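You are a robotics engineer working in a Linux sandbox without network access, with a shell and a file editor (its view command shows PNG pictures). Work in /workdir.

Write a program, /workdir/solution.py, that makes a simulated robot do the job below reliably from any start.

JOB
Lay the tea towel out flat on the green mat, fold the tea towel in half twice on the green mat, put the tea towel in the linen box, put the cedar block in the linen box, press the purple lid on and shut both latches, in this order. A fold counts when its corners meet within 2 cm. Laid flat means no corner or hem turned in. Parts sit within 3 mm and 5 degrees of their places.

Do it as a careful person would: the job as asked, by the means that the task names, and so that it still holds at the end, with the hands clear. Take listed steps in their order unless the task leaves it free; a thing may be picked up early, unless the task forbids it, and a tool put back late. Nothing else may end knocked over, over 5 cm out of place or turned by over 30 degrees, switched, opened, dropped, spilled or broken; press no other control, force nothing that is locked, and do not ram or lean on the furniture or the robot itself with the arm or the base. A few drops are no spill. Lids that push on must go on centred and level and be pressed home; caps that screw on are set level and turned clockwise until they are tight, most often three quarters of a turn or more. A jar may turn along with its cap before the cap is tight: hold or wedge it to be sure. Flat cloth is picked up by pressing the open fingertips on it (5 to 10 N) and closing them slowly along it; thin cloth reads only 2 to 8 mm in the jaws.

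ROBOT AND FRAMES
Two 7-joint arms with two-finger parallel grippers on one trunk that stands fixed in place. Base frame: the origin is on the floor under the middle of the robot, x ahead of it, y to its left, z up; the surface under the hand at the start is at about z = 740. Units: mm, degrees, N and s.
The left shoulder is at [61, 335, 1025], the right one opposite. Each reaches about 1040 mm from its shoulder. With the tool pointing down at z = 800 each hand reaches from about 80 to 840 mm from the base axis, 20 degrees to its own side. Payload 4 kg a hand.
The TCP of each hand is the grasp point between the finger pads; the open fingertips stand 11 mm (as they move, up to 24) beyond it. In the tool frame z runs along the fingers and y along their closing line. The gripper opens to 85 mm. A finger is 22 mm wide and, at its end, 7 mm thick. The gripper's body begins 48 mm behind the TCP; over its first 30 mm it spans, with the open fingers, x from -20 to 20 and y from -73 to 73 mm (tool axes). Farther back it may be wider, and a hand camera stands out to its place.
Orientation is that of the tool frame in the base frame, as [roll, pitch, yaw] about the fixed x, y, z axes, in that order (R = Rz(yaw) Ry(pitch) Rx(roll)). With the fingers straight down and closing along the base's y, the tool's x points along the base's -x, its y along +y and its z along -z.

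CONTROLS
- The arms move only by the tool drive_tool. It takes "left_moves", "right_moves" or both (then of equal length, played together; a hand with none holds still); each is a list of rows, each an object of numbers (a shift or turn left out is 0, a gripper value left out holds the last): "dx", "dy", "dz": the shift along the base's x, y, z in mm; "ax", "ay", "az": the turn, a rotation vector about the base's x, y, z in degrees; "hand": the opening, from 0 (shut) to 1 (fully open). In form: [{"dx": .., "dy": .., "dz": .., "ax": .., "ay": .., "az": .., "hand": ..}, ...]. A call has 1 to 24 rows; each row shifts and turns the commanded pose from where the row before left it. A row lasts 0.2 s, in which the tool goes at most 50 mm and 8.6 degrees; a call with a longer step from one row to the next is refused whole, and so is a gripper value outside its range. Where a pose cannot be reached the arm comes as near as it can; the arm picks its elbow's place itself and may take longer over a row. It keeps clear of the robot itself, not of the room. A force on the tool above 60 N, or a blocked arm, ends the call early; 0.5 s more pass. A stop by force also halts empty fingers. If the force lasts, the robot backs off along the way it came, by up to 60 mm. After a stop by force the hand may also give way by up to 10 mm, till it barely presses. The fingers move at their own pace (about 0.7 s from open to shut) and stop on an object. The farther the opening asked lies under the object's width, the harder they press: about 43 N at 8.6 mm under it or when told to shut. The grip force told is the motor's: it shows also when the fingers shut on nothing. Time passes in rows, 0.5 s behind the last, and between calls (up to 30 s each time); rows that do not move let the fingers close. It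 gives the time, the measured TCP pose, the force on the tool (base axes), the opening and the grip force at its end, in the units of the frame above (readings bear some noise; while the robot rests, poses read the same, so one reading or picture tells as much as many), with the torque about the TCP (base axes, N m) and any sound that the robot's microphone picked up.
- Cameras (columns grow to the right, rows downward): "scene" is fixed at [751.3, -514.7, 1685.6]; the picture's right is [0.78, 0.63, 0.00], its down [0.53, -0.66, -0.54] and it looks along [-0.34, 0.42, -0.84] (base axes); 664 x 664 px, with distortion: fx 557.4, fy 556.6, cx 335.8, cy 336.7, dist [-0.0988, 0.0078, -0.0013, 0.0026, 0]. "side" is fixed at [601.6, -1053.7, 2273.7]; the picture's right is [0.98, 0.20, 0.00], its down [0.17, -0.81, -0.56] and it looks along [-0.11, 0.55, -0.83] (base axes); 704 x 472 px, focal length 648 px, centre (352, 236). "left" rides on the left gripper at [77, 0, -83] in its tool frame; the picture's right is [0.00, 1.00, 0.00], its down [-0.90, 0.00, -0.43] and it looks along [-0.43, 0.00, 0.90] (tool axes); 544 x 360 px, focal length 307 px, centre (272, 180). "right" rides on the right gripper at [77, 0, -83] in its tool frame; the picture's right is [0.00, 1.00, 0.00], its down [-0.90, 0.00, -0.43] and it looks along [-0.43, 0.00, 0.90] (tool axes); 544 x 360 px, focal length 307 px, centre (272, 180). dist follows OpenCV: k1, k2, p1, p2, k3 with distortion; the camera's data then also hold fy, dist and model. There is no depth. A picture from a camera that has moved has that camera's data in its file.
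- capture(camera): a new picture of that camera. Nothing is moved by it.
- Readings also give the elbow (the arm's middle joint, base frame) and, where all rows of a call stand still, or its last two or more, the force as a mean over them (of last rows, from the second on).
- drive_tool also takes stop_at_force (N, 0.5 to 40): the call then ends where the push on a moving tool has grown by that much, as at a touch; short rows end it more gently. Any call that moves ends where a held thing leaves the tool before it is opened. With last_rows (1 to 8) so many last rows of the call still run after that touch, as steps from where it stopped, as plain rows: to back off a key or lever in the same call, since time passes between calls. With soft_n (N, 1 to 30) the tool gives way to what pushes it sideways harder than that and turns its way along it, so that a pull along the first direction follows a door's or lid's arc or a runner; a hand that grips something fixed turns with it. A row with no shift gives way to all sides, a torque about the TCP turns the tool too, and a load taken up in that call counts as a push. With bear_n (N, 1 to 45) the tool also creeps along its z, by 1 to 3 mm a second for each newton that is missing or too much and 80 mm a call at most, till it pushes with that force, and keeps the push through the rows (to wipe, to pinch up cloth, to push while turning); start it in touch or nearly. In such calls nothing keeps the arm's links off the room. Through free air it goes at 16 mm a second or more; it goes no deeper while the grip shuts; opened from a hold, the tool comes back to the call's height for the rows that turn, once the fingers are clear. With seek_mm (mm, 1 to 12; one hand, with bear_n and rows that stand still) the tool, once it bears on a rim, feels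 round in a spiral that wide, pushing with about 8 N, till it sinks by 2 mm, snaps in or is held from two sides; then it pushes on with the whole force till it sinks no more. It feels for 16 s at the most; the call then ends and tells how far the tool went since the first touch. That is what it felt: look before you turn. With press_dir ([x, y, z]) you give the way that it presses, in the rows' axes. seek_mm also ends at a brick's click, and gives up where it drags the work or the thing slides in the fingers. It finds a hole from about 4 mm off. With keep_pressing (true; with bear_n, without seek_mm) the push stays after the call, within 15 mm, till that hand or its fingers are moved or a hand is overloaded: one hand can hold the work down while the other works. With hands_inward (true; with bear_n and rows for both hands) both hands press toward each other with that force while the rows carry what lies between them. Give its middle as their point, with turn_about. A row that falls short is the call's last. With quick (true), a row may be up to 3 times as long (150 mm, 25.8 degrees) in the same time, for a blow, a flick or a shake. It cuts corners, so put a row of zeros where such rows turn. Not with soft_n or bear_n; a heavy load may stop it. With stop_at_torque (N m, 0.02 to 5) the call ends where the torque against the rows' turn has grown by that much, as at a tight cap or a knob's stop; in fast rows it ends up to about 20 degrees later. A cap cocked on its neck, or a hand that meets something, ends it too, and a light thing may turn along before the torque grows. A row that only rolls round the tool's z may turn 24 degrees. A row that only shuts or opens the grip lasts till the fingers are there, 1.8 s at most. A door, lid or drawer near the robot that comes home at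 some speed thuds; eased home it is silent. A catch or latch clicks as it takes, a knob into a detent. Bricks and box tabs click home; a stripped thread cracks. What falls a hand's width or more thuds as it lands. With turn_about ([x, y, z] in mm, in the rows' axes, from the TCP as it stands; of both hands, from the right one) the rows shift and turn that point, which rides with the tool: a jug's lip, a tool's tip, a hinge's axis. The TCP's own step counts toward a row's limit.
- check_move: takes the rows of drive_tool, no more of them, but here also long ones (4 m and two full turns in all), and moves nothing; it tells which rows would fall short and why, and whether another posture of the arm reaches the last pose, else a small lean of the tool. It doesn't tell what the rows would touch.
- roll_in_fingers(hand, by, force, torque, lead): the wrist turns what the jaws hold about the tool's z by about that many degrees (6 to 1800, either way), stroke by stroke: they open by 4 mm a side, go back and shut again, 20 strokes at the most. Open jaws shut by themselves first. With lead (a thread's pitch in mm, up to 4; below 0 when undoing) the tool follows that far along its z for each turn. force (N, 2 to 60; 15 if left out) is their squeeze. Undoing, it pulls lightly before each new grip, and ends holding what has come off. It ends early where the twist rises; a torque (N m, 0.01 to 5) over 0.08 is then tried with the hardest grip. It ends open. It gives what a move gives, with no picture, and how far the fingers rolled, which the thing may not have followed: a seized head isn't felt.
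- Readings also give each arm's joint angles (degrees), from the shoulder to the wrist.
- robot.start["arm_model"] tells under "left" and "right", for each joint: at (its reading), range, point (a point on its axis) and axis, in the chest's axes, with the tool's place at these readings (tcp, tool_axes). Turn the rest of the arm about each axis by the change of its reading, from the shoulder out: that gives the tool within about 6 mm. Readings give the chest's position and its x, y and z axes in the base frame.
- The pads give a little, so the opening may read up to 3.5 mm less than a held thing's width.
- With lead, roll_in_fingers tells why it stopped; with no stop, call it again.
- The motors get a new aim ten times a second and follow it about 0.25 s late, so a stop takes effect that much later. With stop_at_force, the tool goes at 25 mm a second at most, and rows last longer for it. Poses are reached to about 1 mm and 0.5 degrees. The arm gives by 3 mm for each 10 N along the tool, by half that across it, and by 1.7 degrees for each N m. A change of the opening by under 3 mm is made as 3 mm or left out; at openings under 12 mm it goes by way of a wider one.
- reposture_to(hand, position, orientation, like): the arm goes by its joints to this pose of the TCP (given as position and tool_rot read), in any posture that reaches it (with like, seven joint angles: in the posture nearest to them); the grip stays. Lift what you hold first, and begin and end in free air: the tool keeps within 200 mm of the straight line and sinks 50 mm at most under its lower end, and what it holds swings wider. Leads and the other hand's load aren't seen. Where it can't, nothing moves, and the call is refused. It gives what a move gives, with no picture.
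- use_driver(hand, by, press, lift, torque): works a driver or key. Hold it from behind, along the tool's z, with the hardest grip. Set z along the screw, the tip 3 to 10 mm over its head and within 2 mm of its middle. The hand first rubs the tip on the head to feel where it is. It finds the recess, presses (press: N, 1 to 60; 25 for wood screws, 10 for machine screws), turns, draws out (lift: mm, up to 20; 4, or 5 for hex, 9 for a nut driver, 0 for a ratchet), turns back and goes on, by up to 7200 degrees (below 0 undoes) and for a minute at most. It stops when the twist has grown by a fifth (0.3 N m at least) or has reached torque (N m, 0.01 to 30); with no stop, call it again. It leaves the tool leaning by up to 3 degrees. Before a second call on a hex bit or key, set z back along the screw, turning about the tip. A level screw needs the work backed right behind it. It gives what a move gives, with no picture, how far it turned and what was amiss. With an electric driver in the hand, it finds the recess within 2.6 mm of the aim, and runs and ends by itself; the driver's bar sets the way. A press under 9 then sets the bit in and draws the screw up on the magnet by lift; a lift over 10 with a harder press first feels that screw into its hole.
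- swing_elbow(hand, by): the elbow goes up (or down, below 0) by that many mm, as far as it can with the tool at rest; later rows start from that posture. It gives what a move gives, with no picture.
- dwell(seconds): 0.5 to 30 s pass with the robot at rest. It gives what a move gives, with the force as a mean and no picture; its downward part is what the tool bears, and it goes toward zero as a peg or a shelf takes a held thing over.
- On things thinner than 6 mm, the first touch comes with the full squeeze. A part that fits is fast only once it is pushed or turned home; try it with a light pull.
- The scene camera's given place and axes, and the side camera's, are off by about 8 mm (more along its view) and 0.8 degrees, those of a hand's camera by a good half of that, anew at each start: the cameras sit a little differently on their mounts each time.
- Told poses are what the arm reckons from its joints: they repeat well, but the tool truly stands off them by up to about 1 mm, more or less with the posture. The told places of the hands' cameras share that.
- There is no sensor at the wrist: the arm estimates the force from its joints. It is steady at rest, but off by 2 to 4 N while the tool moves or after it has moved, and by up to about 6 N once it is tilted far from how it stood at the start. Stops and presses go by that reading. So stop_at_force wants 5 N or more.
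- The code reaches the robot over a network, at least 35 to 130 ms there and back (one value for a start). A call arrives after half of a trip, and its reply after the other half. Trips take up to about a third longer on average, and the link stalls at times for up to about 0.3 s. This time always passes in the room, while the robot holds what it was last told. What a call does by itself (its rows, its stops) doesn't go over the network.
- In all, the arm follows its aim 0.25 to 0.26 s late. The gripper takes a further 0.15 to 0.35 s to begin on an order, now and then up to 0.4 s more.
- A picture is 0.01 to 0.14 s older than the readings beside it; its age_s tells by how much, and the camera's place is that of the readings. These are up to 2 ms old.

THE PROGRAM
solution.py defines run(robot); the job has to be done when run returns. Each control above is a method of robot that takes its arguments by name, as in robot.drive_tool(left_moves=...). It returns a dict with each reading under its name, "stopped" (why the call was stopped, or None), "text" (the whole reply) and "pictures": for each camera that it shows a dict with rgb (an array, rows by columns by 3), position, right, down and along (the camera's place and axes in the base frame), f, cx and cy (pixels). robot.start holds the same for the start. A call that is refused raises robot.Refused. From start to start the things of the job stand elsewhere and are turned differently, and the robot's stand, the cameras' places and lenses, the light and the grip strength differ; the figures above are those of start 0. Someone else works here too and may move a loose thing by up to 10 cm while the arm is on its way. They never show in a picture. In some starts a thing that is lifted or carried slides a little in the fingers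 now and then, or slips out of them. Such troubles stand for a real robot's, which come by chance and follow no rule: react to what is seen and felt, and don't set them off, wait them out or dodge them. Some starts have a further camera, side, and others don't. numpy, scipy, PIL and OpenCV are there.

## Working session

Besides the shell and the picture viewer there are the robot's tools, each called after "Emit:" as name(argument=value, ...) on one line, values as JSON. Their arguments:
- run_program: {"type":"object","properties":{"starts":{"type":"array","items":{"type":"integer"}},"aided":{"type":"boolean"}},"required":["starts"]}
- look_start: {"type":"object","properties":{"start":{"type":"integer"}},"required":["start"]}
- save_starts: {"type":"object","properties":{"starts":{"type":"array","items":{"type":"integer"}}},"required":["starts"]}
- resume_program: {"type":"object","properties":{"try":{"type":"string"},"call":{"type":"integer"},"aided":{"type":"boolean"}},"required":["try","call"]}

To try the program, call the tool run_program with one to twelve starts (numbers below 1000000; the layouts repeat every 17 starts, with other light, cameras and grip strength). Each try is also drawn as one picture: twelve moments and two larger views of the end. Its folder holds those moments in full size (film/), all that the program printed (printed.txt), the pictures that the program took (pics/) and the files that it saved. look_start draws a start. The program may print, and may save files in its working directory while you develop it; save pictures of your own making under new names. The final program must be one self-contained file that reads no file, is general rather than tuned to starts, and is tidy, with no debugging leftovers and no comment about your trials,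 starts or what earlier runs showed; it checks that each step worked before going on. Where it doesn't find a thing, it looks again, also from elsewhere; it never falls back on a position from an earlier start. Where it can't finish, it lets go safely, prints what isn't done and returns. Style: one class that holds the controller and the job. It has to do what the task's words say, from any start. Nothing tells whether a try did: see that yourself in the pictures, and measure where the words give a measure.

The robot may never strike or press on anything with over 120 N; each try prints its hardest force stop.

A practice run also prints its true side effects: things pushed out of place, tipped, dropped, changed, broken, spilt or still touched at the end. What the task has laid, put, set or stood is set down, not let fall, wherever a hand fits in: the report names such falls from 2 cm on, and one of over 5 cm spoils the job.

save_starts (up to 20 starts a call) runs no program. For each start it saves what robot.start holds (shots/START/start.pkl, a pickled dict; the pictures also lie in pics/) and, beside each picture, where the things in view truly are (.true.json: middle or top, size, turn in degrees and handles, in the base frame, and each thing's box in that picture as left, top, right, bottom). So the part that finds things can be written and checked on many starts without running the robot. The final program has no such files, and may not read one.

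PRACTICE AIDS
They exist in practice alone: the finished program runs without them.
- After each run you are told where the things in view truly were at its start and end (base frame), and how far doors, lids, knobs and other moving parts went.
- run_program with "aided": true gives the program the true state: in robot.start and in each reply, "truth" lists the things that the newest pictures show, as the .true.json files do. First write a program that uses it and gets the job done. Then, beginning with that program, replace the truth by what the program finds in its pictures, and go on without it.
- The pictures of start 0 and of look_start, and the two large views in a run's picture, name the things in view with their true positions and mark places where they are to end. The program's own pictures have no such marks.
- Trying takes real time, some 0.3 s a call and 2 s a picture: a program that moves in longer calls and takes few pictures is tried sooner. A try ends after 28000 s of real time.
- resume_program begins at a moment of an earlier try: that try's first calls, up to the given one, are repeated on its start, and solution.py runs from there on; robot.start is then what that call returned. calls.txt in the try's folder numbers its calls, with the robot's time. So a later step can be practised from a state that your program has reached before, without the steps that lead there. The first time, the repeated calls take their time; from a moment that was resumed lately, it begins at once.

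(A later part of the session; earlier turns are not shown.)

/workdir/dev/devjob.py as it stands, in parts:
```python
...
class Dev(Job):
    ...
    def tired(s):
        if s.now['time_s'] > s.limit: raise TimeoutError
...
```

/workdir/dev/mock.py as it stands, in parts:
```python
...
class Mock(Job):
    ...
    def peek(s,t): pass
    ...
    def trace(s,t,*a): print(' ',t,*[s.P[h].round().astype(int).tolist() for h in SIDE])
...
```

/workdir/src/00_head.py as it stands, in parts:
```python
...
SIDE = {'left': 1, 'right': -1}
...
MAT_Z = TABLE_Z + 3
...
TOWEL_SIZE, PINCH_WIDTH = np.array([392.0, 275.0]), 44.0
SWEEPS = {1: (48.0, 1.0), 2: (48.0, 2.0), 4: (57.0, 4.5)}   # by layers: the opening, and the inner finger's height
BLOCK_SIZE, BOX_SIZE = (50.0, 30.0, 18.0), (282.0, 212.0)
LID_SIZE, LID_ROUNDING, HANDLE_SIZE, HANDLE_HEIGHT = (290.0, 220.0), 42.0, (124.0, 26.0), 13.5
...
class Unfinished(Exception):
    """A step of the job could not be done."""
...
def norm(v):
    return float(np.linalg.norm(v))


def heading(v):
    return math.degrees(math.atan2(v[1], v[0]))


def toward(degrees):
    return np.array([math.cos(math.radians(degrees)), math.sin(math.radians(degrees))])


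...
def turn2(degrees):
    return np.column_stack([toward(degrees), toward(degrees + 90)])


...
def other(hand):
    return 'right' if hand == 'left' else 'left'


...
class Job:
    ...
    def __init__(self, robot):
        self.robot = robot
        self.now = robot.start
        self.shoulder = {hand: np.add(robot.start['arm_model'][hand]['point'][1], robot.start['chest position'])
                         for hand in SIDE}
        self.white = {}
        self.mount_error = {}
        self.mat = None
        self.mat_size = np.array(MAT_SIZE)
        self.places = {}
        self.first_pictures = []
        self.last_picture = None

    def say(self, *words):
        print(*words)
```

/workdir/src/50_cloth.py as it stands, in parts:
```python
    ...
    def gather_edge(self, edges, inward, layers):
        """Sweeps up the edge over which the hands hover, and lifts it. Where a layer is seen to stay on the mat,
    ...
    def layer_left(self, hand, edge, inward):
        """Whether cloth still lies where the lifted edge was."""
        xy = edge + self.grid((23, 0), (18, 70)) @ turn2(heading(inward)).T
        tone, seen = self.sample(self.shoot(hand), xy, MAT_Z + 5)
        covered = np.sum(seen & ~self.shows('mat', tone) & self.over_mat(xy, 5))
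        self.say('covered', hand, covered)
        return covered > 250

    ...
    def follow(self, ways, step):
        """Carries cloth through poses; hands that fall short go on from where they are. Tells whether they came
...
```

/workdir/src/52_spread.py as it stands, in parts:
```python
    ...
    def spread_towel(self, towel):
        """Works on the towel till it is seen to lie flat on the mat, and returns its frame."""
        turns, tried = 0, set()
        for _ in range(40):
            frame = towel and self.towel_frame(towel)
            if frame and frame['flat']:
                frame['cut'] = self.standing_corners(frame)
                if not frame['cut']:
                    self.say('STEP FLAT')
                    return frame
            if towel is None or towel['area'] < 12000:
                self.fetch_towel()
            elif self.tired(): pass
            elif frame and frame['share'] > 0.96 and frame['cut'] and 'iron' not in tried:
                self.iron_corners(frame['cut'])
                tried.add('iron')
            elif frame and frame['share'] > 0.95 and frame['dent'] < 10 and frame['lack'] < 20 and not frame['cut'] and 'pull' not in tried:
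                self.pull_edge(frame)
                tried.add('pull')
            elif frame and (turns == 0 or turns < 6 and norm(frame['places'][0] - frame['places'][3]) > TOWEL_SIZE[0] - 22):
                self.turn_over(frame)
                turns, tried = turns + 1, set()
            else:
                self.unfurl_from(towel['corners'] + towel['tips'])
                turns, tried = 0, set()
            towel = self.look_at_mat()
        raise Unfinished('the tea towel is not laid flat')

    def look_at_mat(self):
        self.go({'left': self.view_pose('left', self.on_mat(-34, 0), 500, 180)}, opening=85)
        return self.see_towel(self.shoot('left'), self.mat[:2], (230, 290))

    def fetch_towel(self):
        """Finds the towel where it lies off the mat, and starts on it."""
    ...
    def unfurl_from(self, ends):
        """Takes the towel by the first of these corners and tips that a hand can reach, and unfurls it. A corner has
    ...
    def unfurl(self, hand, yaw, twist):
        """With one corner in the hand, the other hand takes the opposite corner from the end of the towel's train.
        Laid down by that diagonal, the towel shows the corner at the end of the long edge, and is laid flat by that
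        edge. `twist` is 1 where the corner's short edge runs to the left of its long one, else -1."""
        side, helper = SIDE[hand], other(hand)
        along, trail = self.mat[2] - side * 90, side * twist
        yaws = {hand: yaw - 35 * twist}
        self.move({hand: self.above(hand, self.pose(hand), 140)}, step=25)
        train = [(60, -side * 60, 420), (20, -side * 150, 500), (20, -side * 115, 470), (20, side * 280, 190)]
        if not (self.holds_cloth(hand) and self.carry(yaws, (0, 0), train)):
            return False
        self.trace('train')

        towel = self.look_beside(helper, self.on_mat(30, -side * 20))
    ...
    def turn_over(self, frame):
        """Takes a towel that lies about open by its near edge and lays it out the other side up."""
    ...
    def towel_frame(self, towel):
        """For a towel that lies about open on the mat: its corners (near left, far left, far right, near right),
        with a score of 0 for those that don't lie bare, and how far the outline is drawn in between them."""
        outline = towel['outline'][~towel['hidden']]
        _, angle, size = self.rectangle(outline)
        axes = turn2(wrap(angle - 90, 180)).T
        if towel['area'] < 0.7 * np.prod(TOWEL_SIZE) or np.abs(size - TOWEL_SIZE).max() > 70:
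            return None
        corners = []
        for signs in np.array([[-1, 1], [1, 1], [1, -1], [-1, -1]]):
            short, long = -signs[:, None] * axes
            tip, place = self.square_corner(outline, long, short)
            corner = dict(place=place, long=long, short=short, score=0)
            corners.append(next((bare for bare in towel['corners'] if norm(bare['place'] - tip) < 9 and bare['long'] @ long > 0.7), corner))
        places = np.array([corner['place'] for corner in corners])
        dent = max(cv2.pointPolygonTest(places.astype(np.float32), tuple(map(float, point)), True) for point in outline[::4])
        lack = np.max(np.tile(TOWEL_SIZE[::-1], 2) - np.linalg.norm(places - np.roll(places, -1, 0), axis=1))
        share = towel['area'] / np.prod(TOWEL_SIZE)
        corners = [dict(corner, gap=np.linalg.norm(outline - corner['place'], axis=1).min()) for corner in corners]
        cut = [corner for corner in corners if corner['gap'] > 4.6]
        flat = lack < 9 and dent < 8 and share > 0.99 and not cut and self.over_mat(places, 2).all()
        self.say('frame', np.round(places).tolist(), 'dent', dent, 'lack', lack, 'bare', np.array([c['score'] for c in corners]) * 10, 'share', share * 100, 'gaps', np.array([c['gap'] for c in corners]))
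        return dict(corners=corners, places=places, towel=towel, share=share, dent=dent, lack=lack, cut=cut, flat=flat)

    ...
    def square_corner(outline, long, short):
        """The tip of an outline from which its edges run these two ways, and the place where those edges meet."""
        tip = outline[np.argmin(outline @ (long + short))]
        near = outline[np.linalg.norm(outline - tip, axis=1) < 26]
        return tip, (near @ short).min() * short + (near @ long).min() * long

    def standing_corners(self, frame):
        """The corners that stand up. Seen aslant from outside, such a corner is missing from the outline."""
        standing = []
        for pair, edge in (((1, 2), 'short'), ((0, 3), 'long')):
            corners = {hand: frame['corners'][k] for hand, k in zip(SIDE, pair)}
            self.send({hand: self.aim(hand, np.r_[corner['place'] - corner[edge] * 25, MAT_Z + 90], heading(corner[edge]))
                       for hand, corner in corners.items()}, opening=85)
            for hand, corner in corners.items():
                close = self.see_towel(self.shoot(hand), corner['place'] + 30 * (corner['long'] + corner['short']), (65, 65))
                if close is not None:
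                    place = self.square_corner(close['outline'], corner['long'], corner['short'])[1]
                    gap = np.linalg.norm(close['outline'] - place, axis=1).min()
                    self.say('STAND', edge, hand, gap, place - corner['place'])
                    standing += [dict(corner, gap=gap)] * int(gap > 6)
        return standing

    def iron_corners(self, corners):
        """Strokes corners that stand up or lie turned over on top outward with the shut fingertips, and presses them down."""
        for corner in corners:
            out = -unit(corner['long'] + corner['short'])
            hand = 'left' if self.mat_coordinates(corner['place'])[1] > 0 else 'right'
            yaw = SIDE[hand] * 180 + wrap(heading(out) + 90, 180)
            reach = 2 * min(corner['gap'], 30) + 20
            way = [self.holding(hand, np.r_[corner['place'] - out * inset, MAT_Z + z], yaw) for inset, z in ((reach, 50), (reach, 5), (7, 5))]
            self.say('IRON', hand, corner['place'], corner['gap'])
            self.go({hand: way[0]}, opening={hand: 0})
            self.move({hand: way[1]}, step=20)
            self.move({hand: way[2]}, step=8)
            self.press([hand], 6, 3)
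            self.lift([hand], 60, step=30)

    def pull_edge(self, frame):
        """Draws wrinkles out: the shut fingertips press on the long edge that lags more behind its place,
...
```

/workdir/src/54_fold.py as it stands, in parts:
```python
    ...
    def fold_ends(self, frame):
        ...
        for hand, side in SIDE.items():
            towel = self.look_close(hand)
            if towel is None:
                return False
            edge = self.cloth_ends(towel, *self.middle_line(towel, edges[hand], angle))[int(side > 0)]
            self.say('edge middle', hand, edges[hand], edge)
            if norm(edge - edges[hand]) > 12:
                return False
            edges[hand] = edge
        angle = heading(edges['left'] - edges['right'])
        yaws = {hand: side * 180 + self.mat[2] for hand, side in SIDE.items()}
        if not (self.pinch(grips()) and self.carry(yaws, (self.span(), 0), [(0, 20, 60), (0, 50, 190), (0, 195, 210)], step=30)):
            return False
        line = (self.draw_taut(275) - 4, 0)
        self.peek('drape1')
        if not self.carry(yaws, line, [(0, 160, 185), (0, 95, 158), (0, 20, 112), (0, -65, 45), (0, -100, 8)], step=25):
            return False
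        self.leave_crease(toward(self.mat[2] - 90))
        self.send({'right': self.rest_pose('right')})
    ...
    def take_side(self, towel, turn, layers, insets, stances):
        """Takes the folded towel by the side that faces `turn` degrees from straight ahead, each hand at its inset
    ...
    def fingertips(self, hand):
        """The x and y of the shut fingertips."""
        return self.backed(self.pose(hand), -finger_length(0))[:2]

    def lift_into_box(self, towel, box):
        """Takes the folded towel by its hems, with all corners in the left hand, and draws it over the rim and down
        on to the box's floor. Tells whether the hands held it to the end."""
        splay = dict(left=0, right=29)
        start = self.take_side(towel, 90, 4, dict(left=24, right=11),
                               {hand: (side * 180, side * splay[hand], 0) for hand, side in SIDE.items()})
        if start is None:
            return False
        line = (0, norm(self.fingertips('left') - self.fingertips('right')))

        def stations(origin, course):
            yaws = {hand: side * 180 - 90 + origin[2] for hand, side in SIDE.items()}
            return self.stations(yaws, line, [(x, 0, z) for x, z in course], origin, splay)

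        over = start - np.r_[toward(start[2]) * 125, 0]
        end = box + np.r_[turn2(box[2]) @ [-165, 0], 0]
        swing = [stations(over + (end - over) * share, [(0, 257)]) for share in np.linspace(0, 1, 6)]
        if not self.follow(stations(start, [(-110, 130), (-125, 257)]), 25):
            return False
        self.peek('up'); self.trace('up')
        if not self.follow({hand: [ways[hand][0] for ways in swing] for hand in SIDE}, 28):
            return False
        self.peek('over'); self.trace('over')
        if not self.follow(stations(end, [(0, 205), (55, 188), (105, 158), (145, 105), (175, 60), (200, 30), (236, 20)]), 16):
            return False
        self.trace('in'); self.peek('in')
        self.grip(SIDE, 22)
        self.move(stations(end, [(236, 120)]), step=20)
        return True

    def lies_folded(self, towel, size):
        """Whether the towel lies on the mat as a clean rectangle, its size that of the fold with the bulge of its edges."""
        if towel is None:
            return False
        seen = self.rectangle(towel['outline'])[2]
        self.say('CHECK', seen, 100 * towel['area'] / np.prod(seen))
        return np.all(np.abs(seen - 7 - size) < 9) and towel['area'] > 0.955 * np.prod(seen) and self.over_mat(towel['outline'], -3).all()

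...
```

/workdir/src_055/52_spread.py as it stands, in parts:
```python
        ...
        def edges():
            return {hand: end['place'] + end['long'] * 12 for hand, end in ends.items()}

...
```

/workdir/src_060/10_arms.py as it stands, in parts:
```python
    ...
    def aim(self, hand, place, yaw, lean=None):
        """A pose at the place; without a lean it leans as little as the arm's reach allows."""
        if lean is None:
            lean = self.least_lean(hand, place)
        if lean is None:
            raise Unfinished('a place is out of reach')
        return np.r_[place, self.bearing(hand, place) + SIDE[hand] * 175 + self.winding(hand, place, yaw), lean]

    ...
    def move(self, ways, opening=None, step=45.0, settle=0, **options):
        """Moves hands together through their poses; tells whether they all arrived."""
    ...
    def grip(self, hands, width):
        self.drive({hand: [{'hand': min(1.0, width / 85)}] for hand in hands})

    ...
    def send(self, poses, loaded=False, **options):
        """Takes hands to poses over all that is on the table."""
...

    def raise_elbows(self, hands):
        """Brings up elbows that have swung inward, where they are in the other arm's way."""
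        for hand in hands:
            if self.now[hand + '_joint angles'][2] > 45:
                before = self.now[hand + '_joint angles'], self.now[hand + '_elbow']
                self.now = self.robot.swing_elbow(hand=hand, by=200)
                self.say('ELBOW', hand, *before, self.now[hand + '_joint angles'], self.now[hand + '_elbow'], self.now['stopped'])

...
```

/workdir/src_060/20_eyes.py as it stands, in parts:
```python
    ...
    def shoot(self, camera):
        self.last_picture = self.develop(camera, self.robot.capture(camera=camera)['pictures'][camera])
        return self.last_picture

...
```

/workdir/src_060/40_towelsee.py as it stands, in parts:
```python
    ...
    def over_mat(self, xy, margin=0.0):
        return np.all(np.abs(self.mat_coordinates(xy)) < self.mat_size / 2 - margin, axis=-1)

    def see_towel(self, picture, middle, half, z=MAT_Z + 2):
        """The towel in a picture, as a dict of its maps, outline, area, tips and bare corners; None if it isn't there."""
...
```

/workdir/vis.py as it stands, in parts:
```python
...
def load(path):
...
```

```bash
cd /workdir && cp -r src src_064 && python3 - <<'E'
import re
def sub(f, a, b):
    t = open(f).read(); assert t.count(a) == 1, (f, a, t.count(a)); open(f, 'w').write(t.replace(a, b))
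f = 'src/54_fold.py'
t = open(f).read()
a = t.index("        splay = dict(left=0, right=29)"); b = t.index("    def lies_folded")
t = t[:a] + '''        start = self.take_side(towel, 90, 4, dict(left=24, right=11), dict(left=(180, 0, 0), right=(-180, -SPLAY, 0)))
        if start is None:
            return False
        line = (0, norm(self.fingertips('left') - self.fingertips('right')))

        def stations(origin, course, share):
            yaws = {hand: side * 180 - 90 + origin[2] for hand, side in SIDE.items()}
            splay = dict(left=0.45 * share * SPLAY, right=(1 - 0.45 * share) * SPLAY)
            return self.stations(yaws, line, [(x, 0, z) for x, z in course], origin, splay)

        over = start - np.r_[toward(start[2]) * 105, 20]
        end = box + np.r_[turn2(box[2]) @ [-165, 0], 0]
        legs = [stations(start, [(-90, 130)], 0)] + [stations(over + (end - over) * share, [(0, 257)], share) for share in np.linspace(0, 1, 6)]
        self.raise_elbows(['right'], 15)
        if not self.follow({hand: [leg[hand][0] for leg in legs] for hand in SIDE}, 26):
            return False
        self.peek('over'); self.trace('over')
        if not self.follow(stations(end, [(0, 205), (55, 188), (105, 158), (145, 105), (175, 60), (200, 30), (236, 20)], 1), 16):
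            return False
        self.trace('in'); self.peek('in')
        self.grip(SIDE, 22)
        self.move(stations(end, [(236, 120)], 1), step=20)
        return True

''' + t[b:]
open(f, 'w').write(t)
sub(f, "            edges[hand] = edge\n        if not self.gather_edge(edges, dict.fromkeys(SIDE, -out), layers):",
       "            edges[hand] = edge\n        edges['left'] += along * max(0.0, LEAST_SPAN - (edges['left'] - edges['right']) @ along)\n        if not self.gather_edge(edges, dict.fromkeys(SIDE, -out), layers):")
sub('src/00_head.py', "BLOCK_SIZE, BOX_SIZE =", "LEAST_SPAN, SPLAY = 103.0, 29.0   # the hands come this near each other when their wrists lean this far apart\nBLOCK_SIZE, BOX_SIZE =")
sub('src/10_arms.py', "def raise_elbows(self, hands):", "def raise_elbows(self, hands, most=45):")
sub('src/10_arms.py', "['_joint angles'][2] > 45" if 0 else "[hand + '_joint angles'][2] > 45", "[hand + '_joint angles'][2] > most")
f = 'src/52_spread.py'
t = open(f).read()
a = t.index("        turns, tried = 0, set()\n        for _ in range(40):"); b = t.index("    def look_at_mat")
t = t[:a] + '''        turns, tried = 0, set()
        for _ in range(40):
            frame = towel and self.towel_frame(towel)
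            square = frame and frame['share'] > 0.95 and not frame['cut']
            smooth = square and frame['share'] > 0.99 and frame['dent'] < 8 and frame['lack'] < (13 if 'pull' in tried else 9)
            if smooth and self.over_mat(frame['places'], 2).all():
                if self.lies_down(frame['corners'][2], 7.5 if turns > 3 or turns % 2 and self.unfurlings == 1 else 4.5):
                    self.say('STEP FLAT')
                    return frame
                tried.add('pull')
            if towel is None or towel['area'] < 12000:
                self.fetch_towel()
            elif self.tired(): pass
            elif frame and frame['share'] > 0.96 and frame['cut'] and 'iron' not in tried:
                self.iron_corners(frame['cut'])
                tried.add('iron')
            elif square and frame['dent'] < 10 and frame['lack'] < 20 and 'pull' not in tried:
                self.pull_edge(frame)
                tried.add('pull')
            elif frame and (turns == 0 or turns < 6 and norm(frame['places'][0] - frame['places'][3]) > TOWEL_SIZE[0] - 22):
                self.turn_over(frame)
                turns, tried = turns + 1, set()
            else:
                self.unfurl_from(towel['corners'] + towel['tips'])
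                turns, tried = 0, set()
            towel = self.look_at_mat()
        raise Unfinished('the tea towel is not laid flat')

''' + t[b:]
a = t.index("    def standing_corners"); b = t.index("    def iron_corners")
t = t[:a] + '''    def lies_down(self, corner, limit):
        """Whether the far right corner, which the first fold turns on to the mat, does not stand up. Seen aslant from
        outside, a standing corner is missing from the outline by more than the limit."""
        self.send({'right': self.aim('right', np.r_[corner['place'] - corner['short'] * 25, MAT_Z + 90], heading(corner['short']))}, opening=85)
        close = self.see_towel(self.shoot('right'), corner['place'] + 30 * (corner['long'] + corner['short']), (65, 65))
        if close is None:
            return False
        place = self.square_corner(close['outline'], corner['long'], corner['short'])[1]
        self.say('STAND short right', np.linalg.norm(close['outline'] - place, axis=1).min(), place - corner['place'], limit)
        return np.linalg.norm(close['outline'] - place, axis=1).min() < limit

''' + t[b:]
open(f, 'w').write(t)
sub(f, "        flat = lack < 9 and dent < 8 and share > 0.99 and not cut and self.over_mat(places, 2).all()\n", "")
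sub(f, "lack=lack, cut=cut, flat=flat)", "lack=lack, cut=cut)")
sub(f, "        side, helper = SIDE[hand], other(hand)\n        along, trail", "        self.unfurlings += 1\n        side, helper = SIDE[hand], other(hand)\n        along, trail")
sub('src/00_head.py', "        self.last_picture = None\n", "        self.last_picture = None\n        self.unfurlings = 0\n")
sub('src/50_cloth.py', "        return covered > 250", "        return covered > (150 if hand == 'left' else 400)")
E
cat src/20_eyes.py | sed -n 1,133p; ./mk.sh e62
```

```text
    # ---------------------------------------------------------------- eyes

    def view_pose(self, hand, point, height, yaw, tilt=0.0):
        """The pose from which the hand's camera, `height` above the point, sees it clear of the fingers."""
        lean = toward(yaw) * (tilt - CAMERA_DIP)
        back = toward(yaw) * height * math.tan(math.radians(10 - tilt))
        camera = np.asarray(point, float) + np.r_[back, height]
        return self.aim(hand, camera - tool_axes(yaw, lean) @ CAMERA_AT, yaw, lean)

    def shoot(self, camera):
        self.last_picture = self.develop(camera, self.robot.capture(camera=camera)['pictures'][camera])
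        return self.last_picture

    def develop(self, camera, picture):
        """Adds the tone to a picture, and the mask of the pixels that the fingers leave free."""
        log = np.log(cv2.GaussianBlur(picture['rgb'].astype(np.float32), (0, 0), 0.7) + 4)
        tone = np.dstack([log[..., 0] - log[..., 2], log[..., 1] - (log[..., 0] + log[..., 2]) / 2, log.mean(2)])
        picture = dict(picture, camera=camera, tone=tone, free=np.ones(tone.shape[:2], np.uint8))
        if camera in SIDE:
            pose, half = self.pose(camera), self.opening(camera) / 2
            axes = tool_axes(pose[3], pose[4:])
            for side in (-1, 1):
                for block in ([(14, -4, 13, finger_length(2 * half) + 2), (15, -4, 16, -20)], [(22, -2, 24, -12), (22, -half, 72 - half, -50)]):
                    corners = [[x, side * (half + y), z] for reach, *ys, z in block for x in (-reach, reach) for y in ys]
                    outline = self.project(picture, pose[:3] + np.array(corners) @ axes.T)
                    cv2.fillConvexPoly(picture['free'], cv2.convexHull(outline.astype(np.int32)), 0)
        if camera not in self.white:
            pale = tone[(np.abs(tone[..., 0]) < 0.25) & (np.abs(tone[..., 1]) < 0.1) & (tone[..., 2] > 4)]
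            self.white[camera] = np.median(pale, 0) if len(pale) > 500 else np.array([0, 0, 4.7])
        return picture

    def camera_frame(self, picture):
        """The camera's place and axes, set right by the measured error of its mount."""
        axes = np.column_stack([picture['right'], picture['down'], picture['along']])
        error = self.mount_error.get(picture['camera'], np.zeros(6))
        return picture['position'] + axes @ error[:3], axes @ Rotation.from_rotvec(error[3:], degrees=True).as_matrix()

    @staticmethod
    def lens(picture):
        matrix = np.array([[picture['f'], 0, picture['cx'] - 0.5],
                           [0, picture.get('fy', picture['f']), picture['cy'] - 0.5], [0, 0, 1]])
        return matrix, np.array(picture.get('dist', np.zeros(5)), float)

    def project(self, picture, points):
        place, axes = self.camera_frame(picture)
        seen = (np.reshape(points, (-1, 3)) - place) @ axes
        x, y = np.clip(seen[:, :2] / np.maximum(seen[:, 2:], 1e-3), -1.5, 1.5).T
        matrix, (k1, k2, p1, p2, k3) = self.lens(picture)
        r2 = x * x + y * y
        gain = 1 + r2 * (k1 + r2 * (k2 + r2 * k3))
        bent = np.column_stack([x * gain + 2 * p1 * x * y + p2 * (r2 + 2 * x * x),
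                                y * gain + p1 * (r2 + 2 * y * y) + 2 * p2 * x * y])
        return bent * np.diag(matrix)[:2] + matrix[:2, 2]

    def rays(self, picture, pixels):
        flat = cv2.undistortPoints(np.reshape(pixels, (-1, 1, 2)).astype(float), *self.lens(picture))[:, 0]
        return np.column_stack([flat, np.ones(len(flat))]) @ self.camera_frame(picture)[1].T

    def on_plane(self, picture, pixels, z):
        """Where the rays of the pixels meet the level plane at z."""
        place, rays = self.camera_frame(picture)[0], self.rays(picture, pixels)
        return (place + rays * ((z - place[2]) / rays[:, 2:]))[:, :2]

    def sample(self, picture, xy, z):
        """The tone at points (an array of rows by columns by 2) of a level plane, and which of them are in view."""
        pixels = self.project(picture, np.dstack([xy, np.full(xy.shape[:2], z)]))
        pixels = pixels.reshape(xy.shape).astype(np.float32)
        tone = cv2.remap(picture['tone'], pixels, None, cv2.INTER_LINEAR, borderMode=cv2.BORDER_REPLICATE)
        seen = cv2.remap(picture['free'], pixels, None, cv2.INTER_NEAREST) > 0
        return tone - self.white[picture['camera']], seen

    @staticmethod
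    def grid(middle, half, pitch=1.0):
        """Points of the plane round the middle; the first index runs along x, the second along y."""
        xs, ys = (m + np.arange(-h, h + pitch / 2, pitch) for m, h in zip(middle, half))
        return np.dstack(np.meshgrid(xs, ys, indexing='ij'))

    @staticmethod
    def shows(kind, tone):
        """Which points have the colour of that kind of thing."""
        warm, green, bright = np.moveaxis(tone, -1, 0)
        if kind == 'mat':
            return (green > 0.14) & (warm < 0) & (warm > -0.45)
        if kind == 'stripe':
            return (warm < -0.4) & (np.abs(green) < 0.15) & (bright > -1.9)
        if kind == 'linen':
            return (warm > 0.04) & (warm < 0.25) & (np.abs(green) < 0.08) & (bright > -1.2)
        if kind == 'lid':
            return (green < -0.085) & (warm < -0.05) & (bright > -1.9)
        if kind == 'purple':
            return (green < -0.3) & (warm < -0.1)
        if kind == 'cedar':
            return (warm > 0.4) & (green < 0.05) & (green > -0.2) & (bright > -1.9)
        return (warm > 0.5) & (green > 0.3)

    @staticmethod
    def blobs(mask, clean=3):
        """The connected parts of a mask, largest first."""
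        mask = cv2.morphologyEx(mask.astype(np.uint8), cv2.MORPH_OPEN, np.ones((clean, clean), np.uint8))
        count, labels, stats, _ = cv2.connectedComponentsWithStats(mask)
        return [labels == k for k in sorted(range(1, count), key=lambda k: -stats[k, cv2.CC_STAT_AREA])[:12]]

    @staticmethod
    def rectangle(points):
        """Middle, heading of the long side, and (long, short) size of the tightest rectangle round the points."""
        middle, size, angle = cv2.minAreaRect(points.astype(np.float32))
        return np.array(middle), wrap(angle + 90 * (size[1] > size[0]), 180), np.sort(size)[::-1]

    def edge_pixels(self, picture, points, normals, z, channel, levels, reach):
        """Pixels on an edge near the points: going along the normals, a channel of the tone passes from
        about levels[0] to about levels[1]. Returns them with the indices of their points."""
        steps = np.arange(-reach - 5, reach + 5.1, 0.5)
        tone, seen = self.sample(picture, points[:, None] + normals[:, None] * steps[:, None], z)
        share = (tone[..., channel] - levels[0]) / (levels[1] - levels[0])
        found, kept = [], []
        for k in np.flatnonzero(seen.all(1)):
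            jump = np.convolve(share[k], np.r_[np.ones(8), 0, -np.ones(8)] / 8, 'same')
            at = 10 + int(np.argmax(jump[10:-10]))
            inner, outer = tone[k, at - 10:at - 5], tone[k, at + 6:at + 11]
            if abs(share[k, at - 10:at - 5].mean()) > 0.35 or abs(share[k, at + 6:at + 11].mean() - 1) > 0.35:
                continue
            low, high = self.linear(inner).mean(0), self.linear(outer).mean(0)
            mix = (self.linear(tone[k, at - 6:at + 7]) - low) @ (high - low) / norm(high - low) ** 2
            found.append(points[k] + normals[k] * (steps[at] + 0.5 * (6.5 - np.clip(mix, 0, 1).sum())))
            kept.append(k)
        found = np.reshape(found, (-1, 2))
        return self.project(picture, np.column_stack([found, np.full(len(found), z)])), np.array(kept, int)

    @staticmethod
    def linear(tone):
        """Red, green and blue of a tone."""
        return np.exp(tone @ np.array([[0.5, 0, -0.5], [-1 / 3, 2 / 3, -1 / 3], [1, 1, 1]]))

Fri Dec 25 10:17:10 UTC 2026
```

Emit:
resume_program(try="061_start72", call=127, aided=true)

```text
start 72: the program ran to its end; ended at 314 s after 26 calls; force stops 0; side effects: tea towel is still touched; picture: runs/065_start72/film.png
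truly, at the start (base frame, mm): tea towel middle [728.0, 49.0, 762.0], its own corners [[764.0, 155.0, 741.0], [674.0, 38.0, 742.0], [698.0, -61.0, 741.0], [778.0, 97.0, 742.0]], 18% lying open; green mat top [390.0, 30.0, 743.0], turned -90.0 degrees; linen box top [425.0, -318.0, 744.0], turned -180.0 degrees; cedar block middle [720.0, 334.0, 749.0], turned -77.0 degrees; linen box lid middle [390.0, 388.0, 749.0], turned -180.0 degrees; linen box middle [425.0, -318.0, 775.0], turned -180.0 degrees; linen box left latch middle [589.0, -318.0, 784.0], turned to 118.0 degrees (shut 0.0, open 120.0); linen box right latch middle [262.0, -318.0, 784.0], turned to 118.0 degrees (shut 0.0, open 120.0); tennis ball middle [703.0, -185.0, 778.0], turned 106.0 degrees; ball dish middle [703.0, -185.0, 755.0], turned -74.0 degrees
truly, at the end (base frame, mm): tea towel middle [431.0, -382.0, 854.0], its own corners [[386.0, -370.0, 836.0], [389.0, -375.0, 834.0], [458.0, -468.0, 854.0], [370.0, -392.0, 833.0]], 10% lying open; green mat top [390.0, 30.0, 743.0], turned -90.0 degrees; linen box top [425.0, -318.0, 744.0], turned -180.0 degrees; cedar block middle [720.0, 334.0, 749.0], turned -77.0 degrees; linen box lid middle [390.0, 388.0, 749.0], turned -180.0 degrees; linen box middle [425.0, -318.0, 775.0], turned -180.0 degrees; linen box left latch middle [589.0, -318.0, 784.0], turned to 118.3 degrees (shut 0.0, open 120.0); linen box right latch middle [262.0, -318.0, 784.0], turned to 118.3 degrees (shut 0.0, open 120.0); pawn middle [395.0, 777.0, 760.0], turned -83.0 degrees; die middle [452.0, 777.0, 751.0], turned -85.0 degrees; dice shaker middle [515.0, 777.0, 760.0], turned -87.0 degrees; counter tub middle [452.0, 833.0, 757.0], turned -92.0 degrees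; pawn middle [395.0, 833.0, 760.0], turned -97.0 degrees; card pack middle [512.0, 865.0, 761.0], turned -94.0 degrees; counter tub middle [452.0, 889.0, 757.0], turned -93.0 degrees; yellow t-shirt middle [725.0, -584.0, 776.0], its own corners (two of the hem, then the upper outer ends) [[656.0, -586.0, 745.0], [713.0, -584.0, 745.0], [753.0, -681.0, 745.0], [664.0, -506.0, 750.0]], the middle of its top edge [832.0, -599.0, 746.0], 21% lying open
truly, parts that move: linen box left latch turns from 0 (shut) to 120 (open) degrees: 118 at the start, 118 to 118.3 on the way, 118.3 at the end; linen box right latch turns from 0 (shut) to 120 (open) degrees: 118 at the start, 118 to 118.3 on the way, 118.3 at the end
```

```bash
cd /workdir && cat runs/065_start72/log.txt | cut -c1-330 | grep -v look_at | tail -22
```

```text
[266s 0r] resumed 061_start72:35
[266s 1r] cap 1 left run [[255,111,746],[255,109,744],[243,103,754],[242,104,753]] 0.3 764.0
[274s 17r] ELBOW left [-4.8, 28.5, 49.6, 88.9, -22.4, 73.5, 37.6] [264.0, 355.0, 1391.9] [-19.3, 23.9, 25.4, 88.7, -10.8, 70.0, 26.6] [220.8, 393.0, 1409.0] None
[279s 25r] cap 3 left look_close [[255,111,746],[255,109,744],[243,103,754],[242,104,753]] 0.3 764.0
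[279s 25r] side left [266.1, 109.7] [261.6, 109.6]
[279s 27r] cap 4 right look_close [[255,111,746],[255,109,744],[243,103,754],[242,104,753]] 0.3 764.0
[279s 27r] side right [371.2, 114.1] [364.7, 114.3]
[285s 51r] pressed L [263,86,765,182,0,-4] z=764.9 F=[-0.9,1.2,11.0] w=57.3 g=1 j=[44,32,-4,133,-1,10,-48] R [375,92,767,-178,-29,-5] z=766.9 F=[-0.2,-0.8,8.2] w=57.5 g=1 j=[49,64,13,58,-27,85,-29] 
[288s 81r] swept L [265,63,770,183,1,-6] z=770.4 F=[1.5,6.5,13.8] w=9.2 g=37 j=[45,32,-4,131,-2,10,-49] R [378,71,771,-178,-29,-6] z=770.9 F=[0.1,4.6,9.5] w=7.6 g=38 j=[48,63,14,61,-25,84,-28] 
[290s 95r] cap 5 left layer_left [[259,29,807],[261,29,797],[254,32,827],[246,29,809]] 0.2 836.0
[290s 95r] covered left 0
[290s 97r] cap 6 right layer_left [[259,29,807],[261,29,797],[254,32,827],[246,29,809]] 0.2 836.0
[290s 97r] covered right 195
[297s 149r] cap 7 scene over [[260,-264,1004],[261,-268,995],[258,-253,1036],[260,-251,1004]] 0.1 1040.0
[297s 149r] over L [259,-263,1023,90,0,-13] z=1022.8 F=[0.9,-1.6,0.5] w=6.0 g=24 j=[58,38,-22,59,10,71,12] R [262,-376,1024,-270,0,16] z=1023.5 F=[0.3,6.2,0.2] w=4.3 g=25 j=[19,-11,44,120,-6,74,-64] 
[304s 195r] in L [495,-263,788,90,0,-13] z=788.4 F=[-0.4,-4.1,0.4] w=6.0 g=23 j=[43,67,-21,43,13,60,34] R [496,-375,787,-270,0,16] z=786.8 F=[-1.7,4.4,1.7] w=4.3 g=26 j=[6,45,36,105,-50,55,-31] 
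[304s 197r] cap 8 scene in [[497,-263,770],[497,-268,760],[494,-253,801],[497,-251,769]] 0.2 806.0
[307s 219r] IN True
[314s 266r] CHECK stripes 1541 1475 [63.0, 48.0]
[314s 266r] RES3 [6.6, 118.9, 28.3, 118.9, 124.2]
[314s 266r] [425.2, -318.1, 0.1] [425.2, -318.4, 0.1]
```

View /workdir/runs/065_start72/film.png

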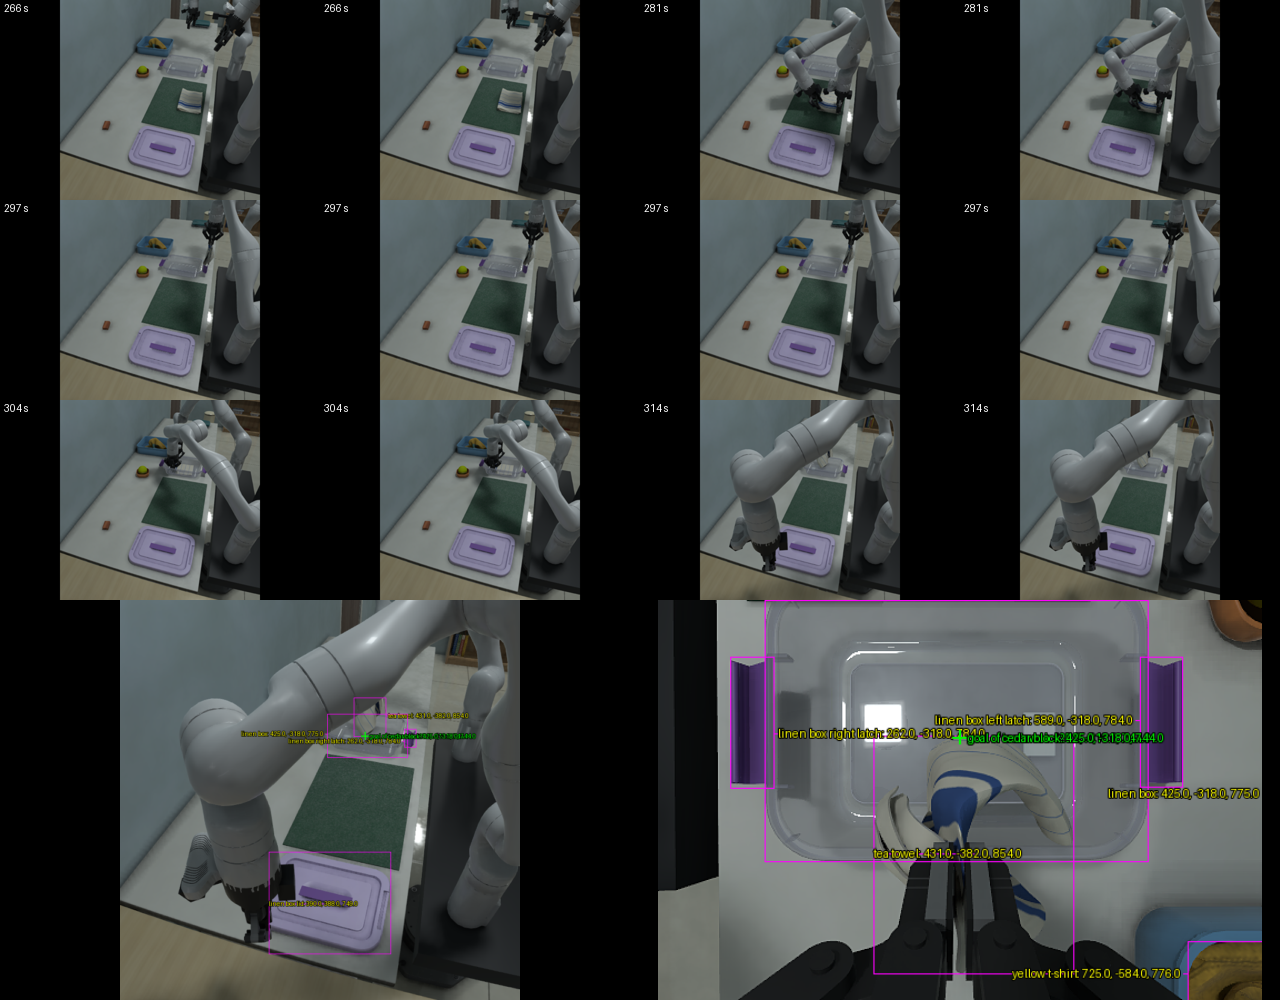

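```bash
cd /workdir && tail -12 runs/065_start72/calls.txt | cut -c1-260; python3 - <<'E'
import pickle
for n in (8,9,10):
    p=pickle.load(open(f'/workdir/runs/065_start72/c{n:03d}.pkl','rb')); L=p['last']
    print(n,p['tag'],L['time_s'],L['left_gripper_width'],L['left_gripper_force'],L['right_gripper_width'],L['right_gripper_force'],L['right_position'],L['stopped'],[t['own_corners'] for t in p['truth'] if t['name']=='tea towel'])
E
grep -n "def look_at" -A14 src/60_things.py src/30_mat.py | head -50
```

```text
142 295.7 s drive_tool
143 296.8 s drive_tool
144 296.9 s capture
145 302.3 s drive_tool
146 303.5 s drive_tool
147 303.6 s capture
148 305.5 s drive_tool
149 307.1 s drive_tool
150 312.6 s drive_tool
151 312.7 s capture
152 313.7 s drive_tool
153 313.9 s capture
8 in 303.5 6.0 23.4 4.3 25.6 [495.6, -375.2, 786.8] None [[[497.0, -263.0, 770.0], [497.0, -268.0, 760.0], [494.0, -253.0, 801.0], [497.0, -251.0, 769.0]]]
9 look_at 312.6 22.0 0.1 3.6 38.6 [425.4, -417.5, 1002.3] None [[[385.0, -378.0, 877.0], [387.0, -383.0, 875.0], [459.0, -477.0, 897.0], [369.0, -402.0, 873.0]]]
10 look_at 313.7 22.0 0.1 3.6 38.8 [425.8, -410.9, 961.8] None [[[385.0, -370.0, 837.0], [388.0, -375.0, 834.0], [458.0, -469.0, 854.0], [369.0, -393.0, 833.0]]]
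src/60_things.py:100:    def look_at(self, hand, place, height, yaw=None):
src/60_things.py-101-        """Takes a picture of a place from above, or from as near to that as the hand reaches."""
src/60_things.py-102-        yaw = self.bearing(hand, place) + 180 if yaw is None else yaw
src/60_things.py-103-        for lower, tilt in ((0, 0), (0, -10), (40, -15), (80, -25), (0, 15), (0, 30), (0, 0)):
src/60_things.py-104-            pose = self.view_pose(hand, np.r_[place[:2], TABLE_Z], height - lower, yaw, tilt)
src/60_things.py-105-            if self.reaches(hand, pose[:3], pose[4:]):
src/60_things.py-106-                break
src/60_things.py-107-        self.go({hand: pose}, opening={hand: 0})
src/60_things.py-108-        return self.shoot(hand)
src/60_things.py-109-
src/60_things.py-110-    def guesses(self, name, see):
src/60_things.py-111-        """Where to look for a thing: where it was last seen, where the fixed cameras show it, and then everywhere."""
src/60_things.py-112-        if name in self.places:
src/60_things.py-113-            yield self.places[name]
src/60_things.py-114-        yield from [place for place in map(see, self.first_pictures) if place is not None][:1]
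```

```bash
cd /workdir && python3 - <<'E'
def sub(f, a, b):
    t = open(f).read(); assert t.count(a) == 1, (f, a, t.count(a)); open(f, 'w').write(t.replace(a, b))
sub('src/54_fold.py', "        self.grip(SIDE, 22)\n        self.move(stations(end, [(236, 120)], 1), step=20)\n", "        self.grip(SIDE, 52)\n        self.peek('open')\n        self.move(stations(end, [(236, 120)], 1), step=20)\n        self.peek('out')\n")
E
./mk.sh e62
```

```text
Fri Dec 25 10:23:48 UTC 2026
```

Emit:
resume_program(try="061_start72", call=127, aided=true)

```text
start 72: the program ran to its end; ended at 291 s after 13 calls; force stops 0; side effects: tea towel is still touched; picture: runs/066_start72/film.png
truly, at the start (base frame, mm): tea towel middle [728.0, 49.0, 762.0], its own corners [[764.0, 155.0, 741.0], [674.0, 38.0, 742.0], [698.0, -61.0, 741.0], [778.0, 97.0, 742.0]], 18% lying open; green mat top [390.0, 30.0, 743.0], turned -90.0 degrees; linen box top [425.0, -318.0, 744.0], turned -180.0 degrees; cedar block middle [720.0, 334.0, 749.0], turned -77.0 degrees; linen box lid middle [390.0, 388.0, 749.0], turned -180.0 degrees; linen box middle [425.0, -318.0, 775.0], turned -180.0 degrees; linen box left latch middle [589.0, -318.0, 784.0], turned to 118.0 degrees (shut 0.0, open 120.0); linen box right latch middle [262.0, -318.0, 784.0], turned to 118.0 degrees (shut 0.0, open 120.0); tennis ball middle [703.0, -185.0, 778.0], turned 106.0 degrees; ball dish middle [703.0, -185.0, 755.0], turned -74.0 degrees
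truly, at the end (base frame, mm): tea towel middle [318.0, -6.0, 768.0], its own corners [[259.0, 28.0, 804.0], [298.0, 83.0, 744.0], [253.0, 32.0, 824.0], [247.0, 30.0, 808.0]], 21% lying open; green mat top [390.0, 30.0, 743.0], turned -90.0 degrees; linen box top [425.0, -318.0, 744.0], turned -180.0 degrees; cedar block middle [720.0, 334.0, 749.0], turned -77.0 degrees; linen box lid middle [390.0, 388.0, 749.0], turned -180.0 degrees; linen box right latch middle [262.0, -318.0, 784.0], turned to 118.0 degrees (shut 0.0, open 120.0); linen box middle [425.0, -318.0, 775.0], turned -180.0 degrees; tennis ball middle [703.0, -185.0, 778.0], turned 106.0 degrees; ball dish middle [703.0, -185.0, 755.0], turned -74.0 degrees; linen box left latch middle [589.0, -318.0, 784.0], turned to 118.0 degrees (shut 0.0, open 120.0)
truly, parts that move: linen box left latch turns from 0 (shut) to 120 (open) degrees: 118 at the start, 118 to 118 on the way, 118 at the end; linen box right latch turns from 0 (shut) to 120 (open) degrees: 118 at the start, 118 to 118 on the way, 118 at the end
```

```bash
cd /workdir && cat runs/066_start72/log.txt | cut -c1-200 | grep -v look_at | tail -12
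```

```text
[279s 38r] side right [371.4, 114.1] [364.9, 114.4]
[285s 62r] pressed L [262,86,765,182,0,-4] z=764.7 F=[1.1,-0.4,9.3] w=57.3 g=2 j=[45,32,-3,133,0,10,-49] R [376,93,767,-178,-29,-5] z=766.8 F=[-0.2,-0.7,8.7] w=58.0 g=2 j=[48,64,11,57,-25,85,-30] 
[288s 96r] swept L [264,64,770,182,1,-5] z=770.3 F=[1.0,6.9,14.1] w=12.5 g=37 j=[46,32,-4,131,-2,12,-50] R [378,71,771,-178,-29,-6] z=770.7 F=[0.8,5.0,10.4] w=7.6 g=30 j=[47,63,11,61,-23,84,-29] 
[290s 115r] cap 5 left layer_left [[259,28,804],[298,83,744],[253,32,824],[247,30,808]] 0.2 835.0
[290s 115r] covered left 673
[290s 115r] ) and not (layers > 1 and self.layer_left(hand, edge, inward[hand]))
                                                           ~~~~~~~~~~~~~~~^^^^^^^^^^^^^^^^^^^^^^^^^^
  File "solution.py", line 1755, in layer_left
    if old(*a): raise TimeoutError
                ^^^^^^^^^^^^^^^^^^
TimeoutError
```

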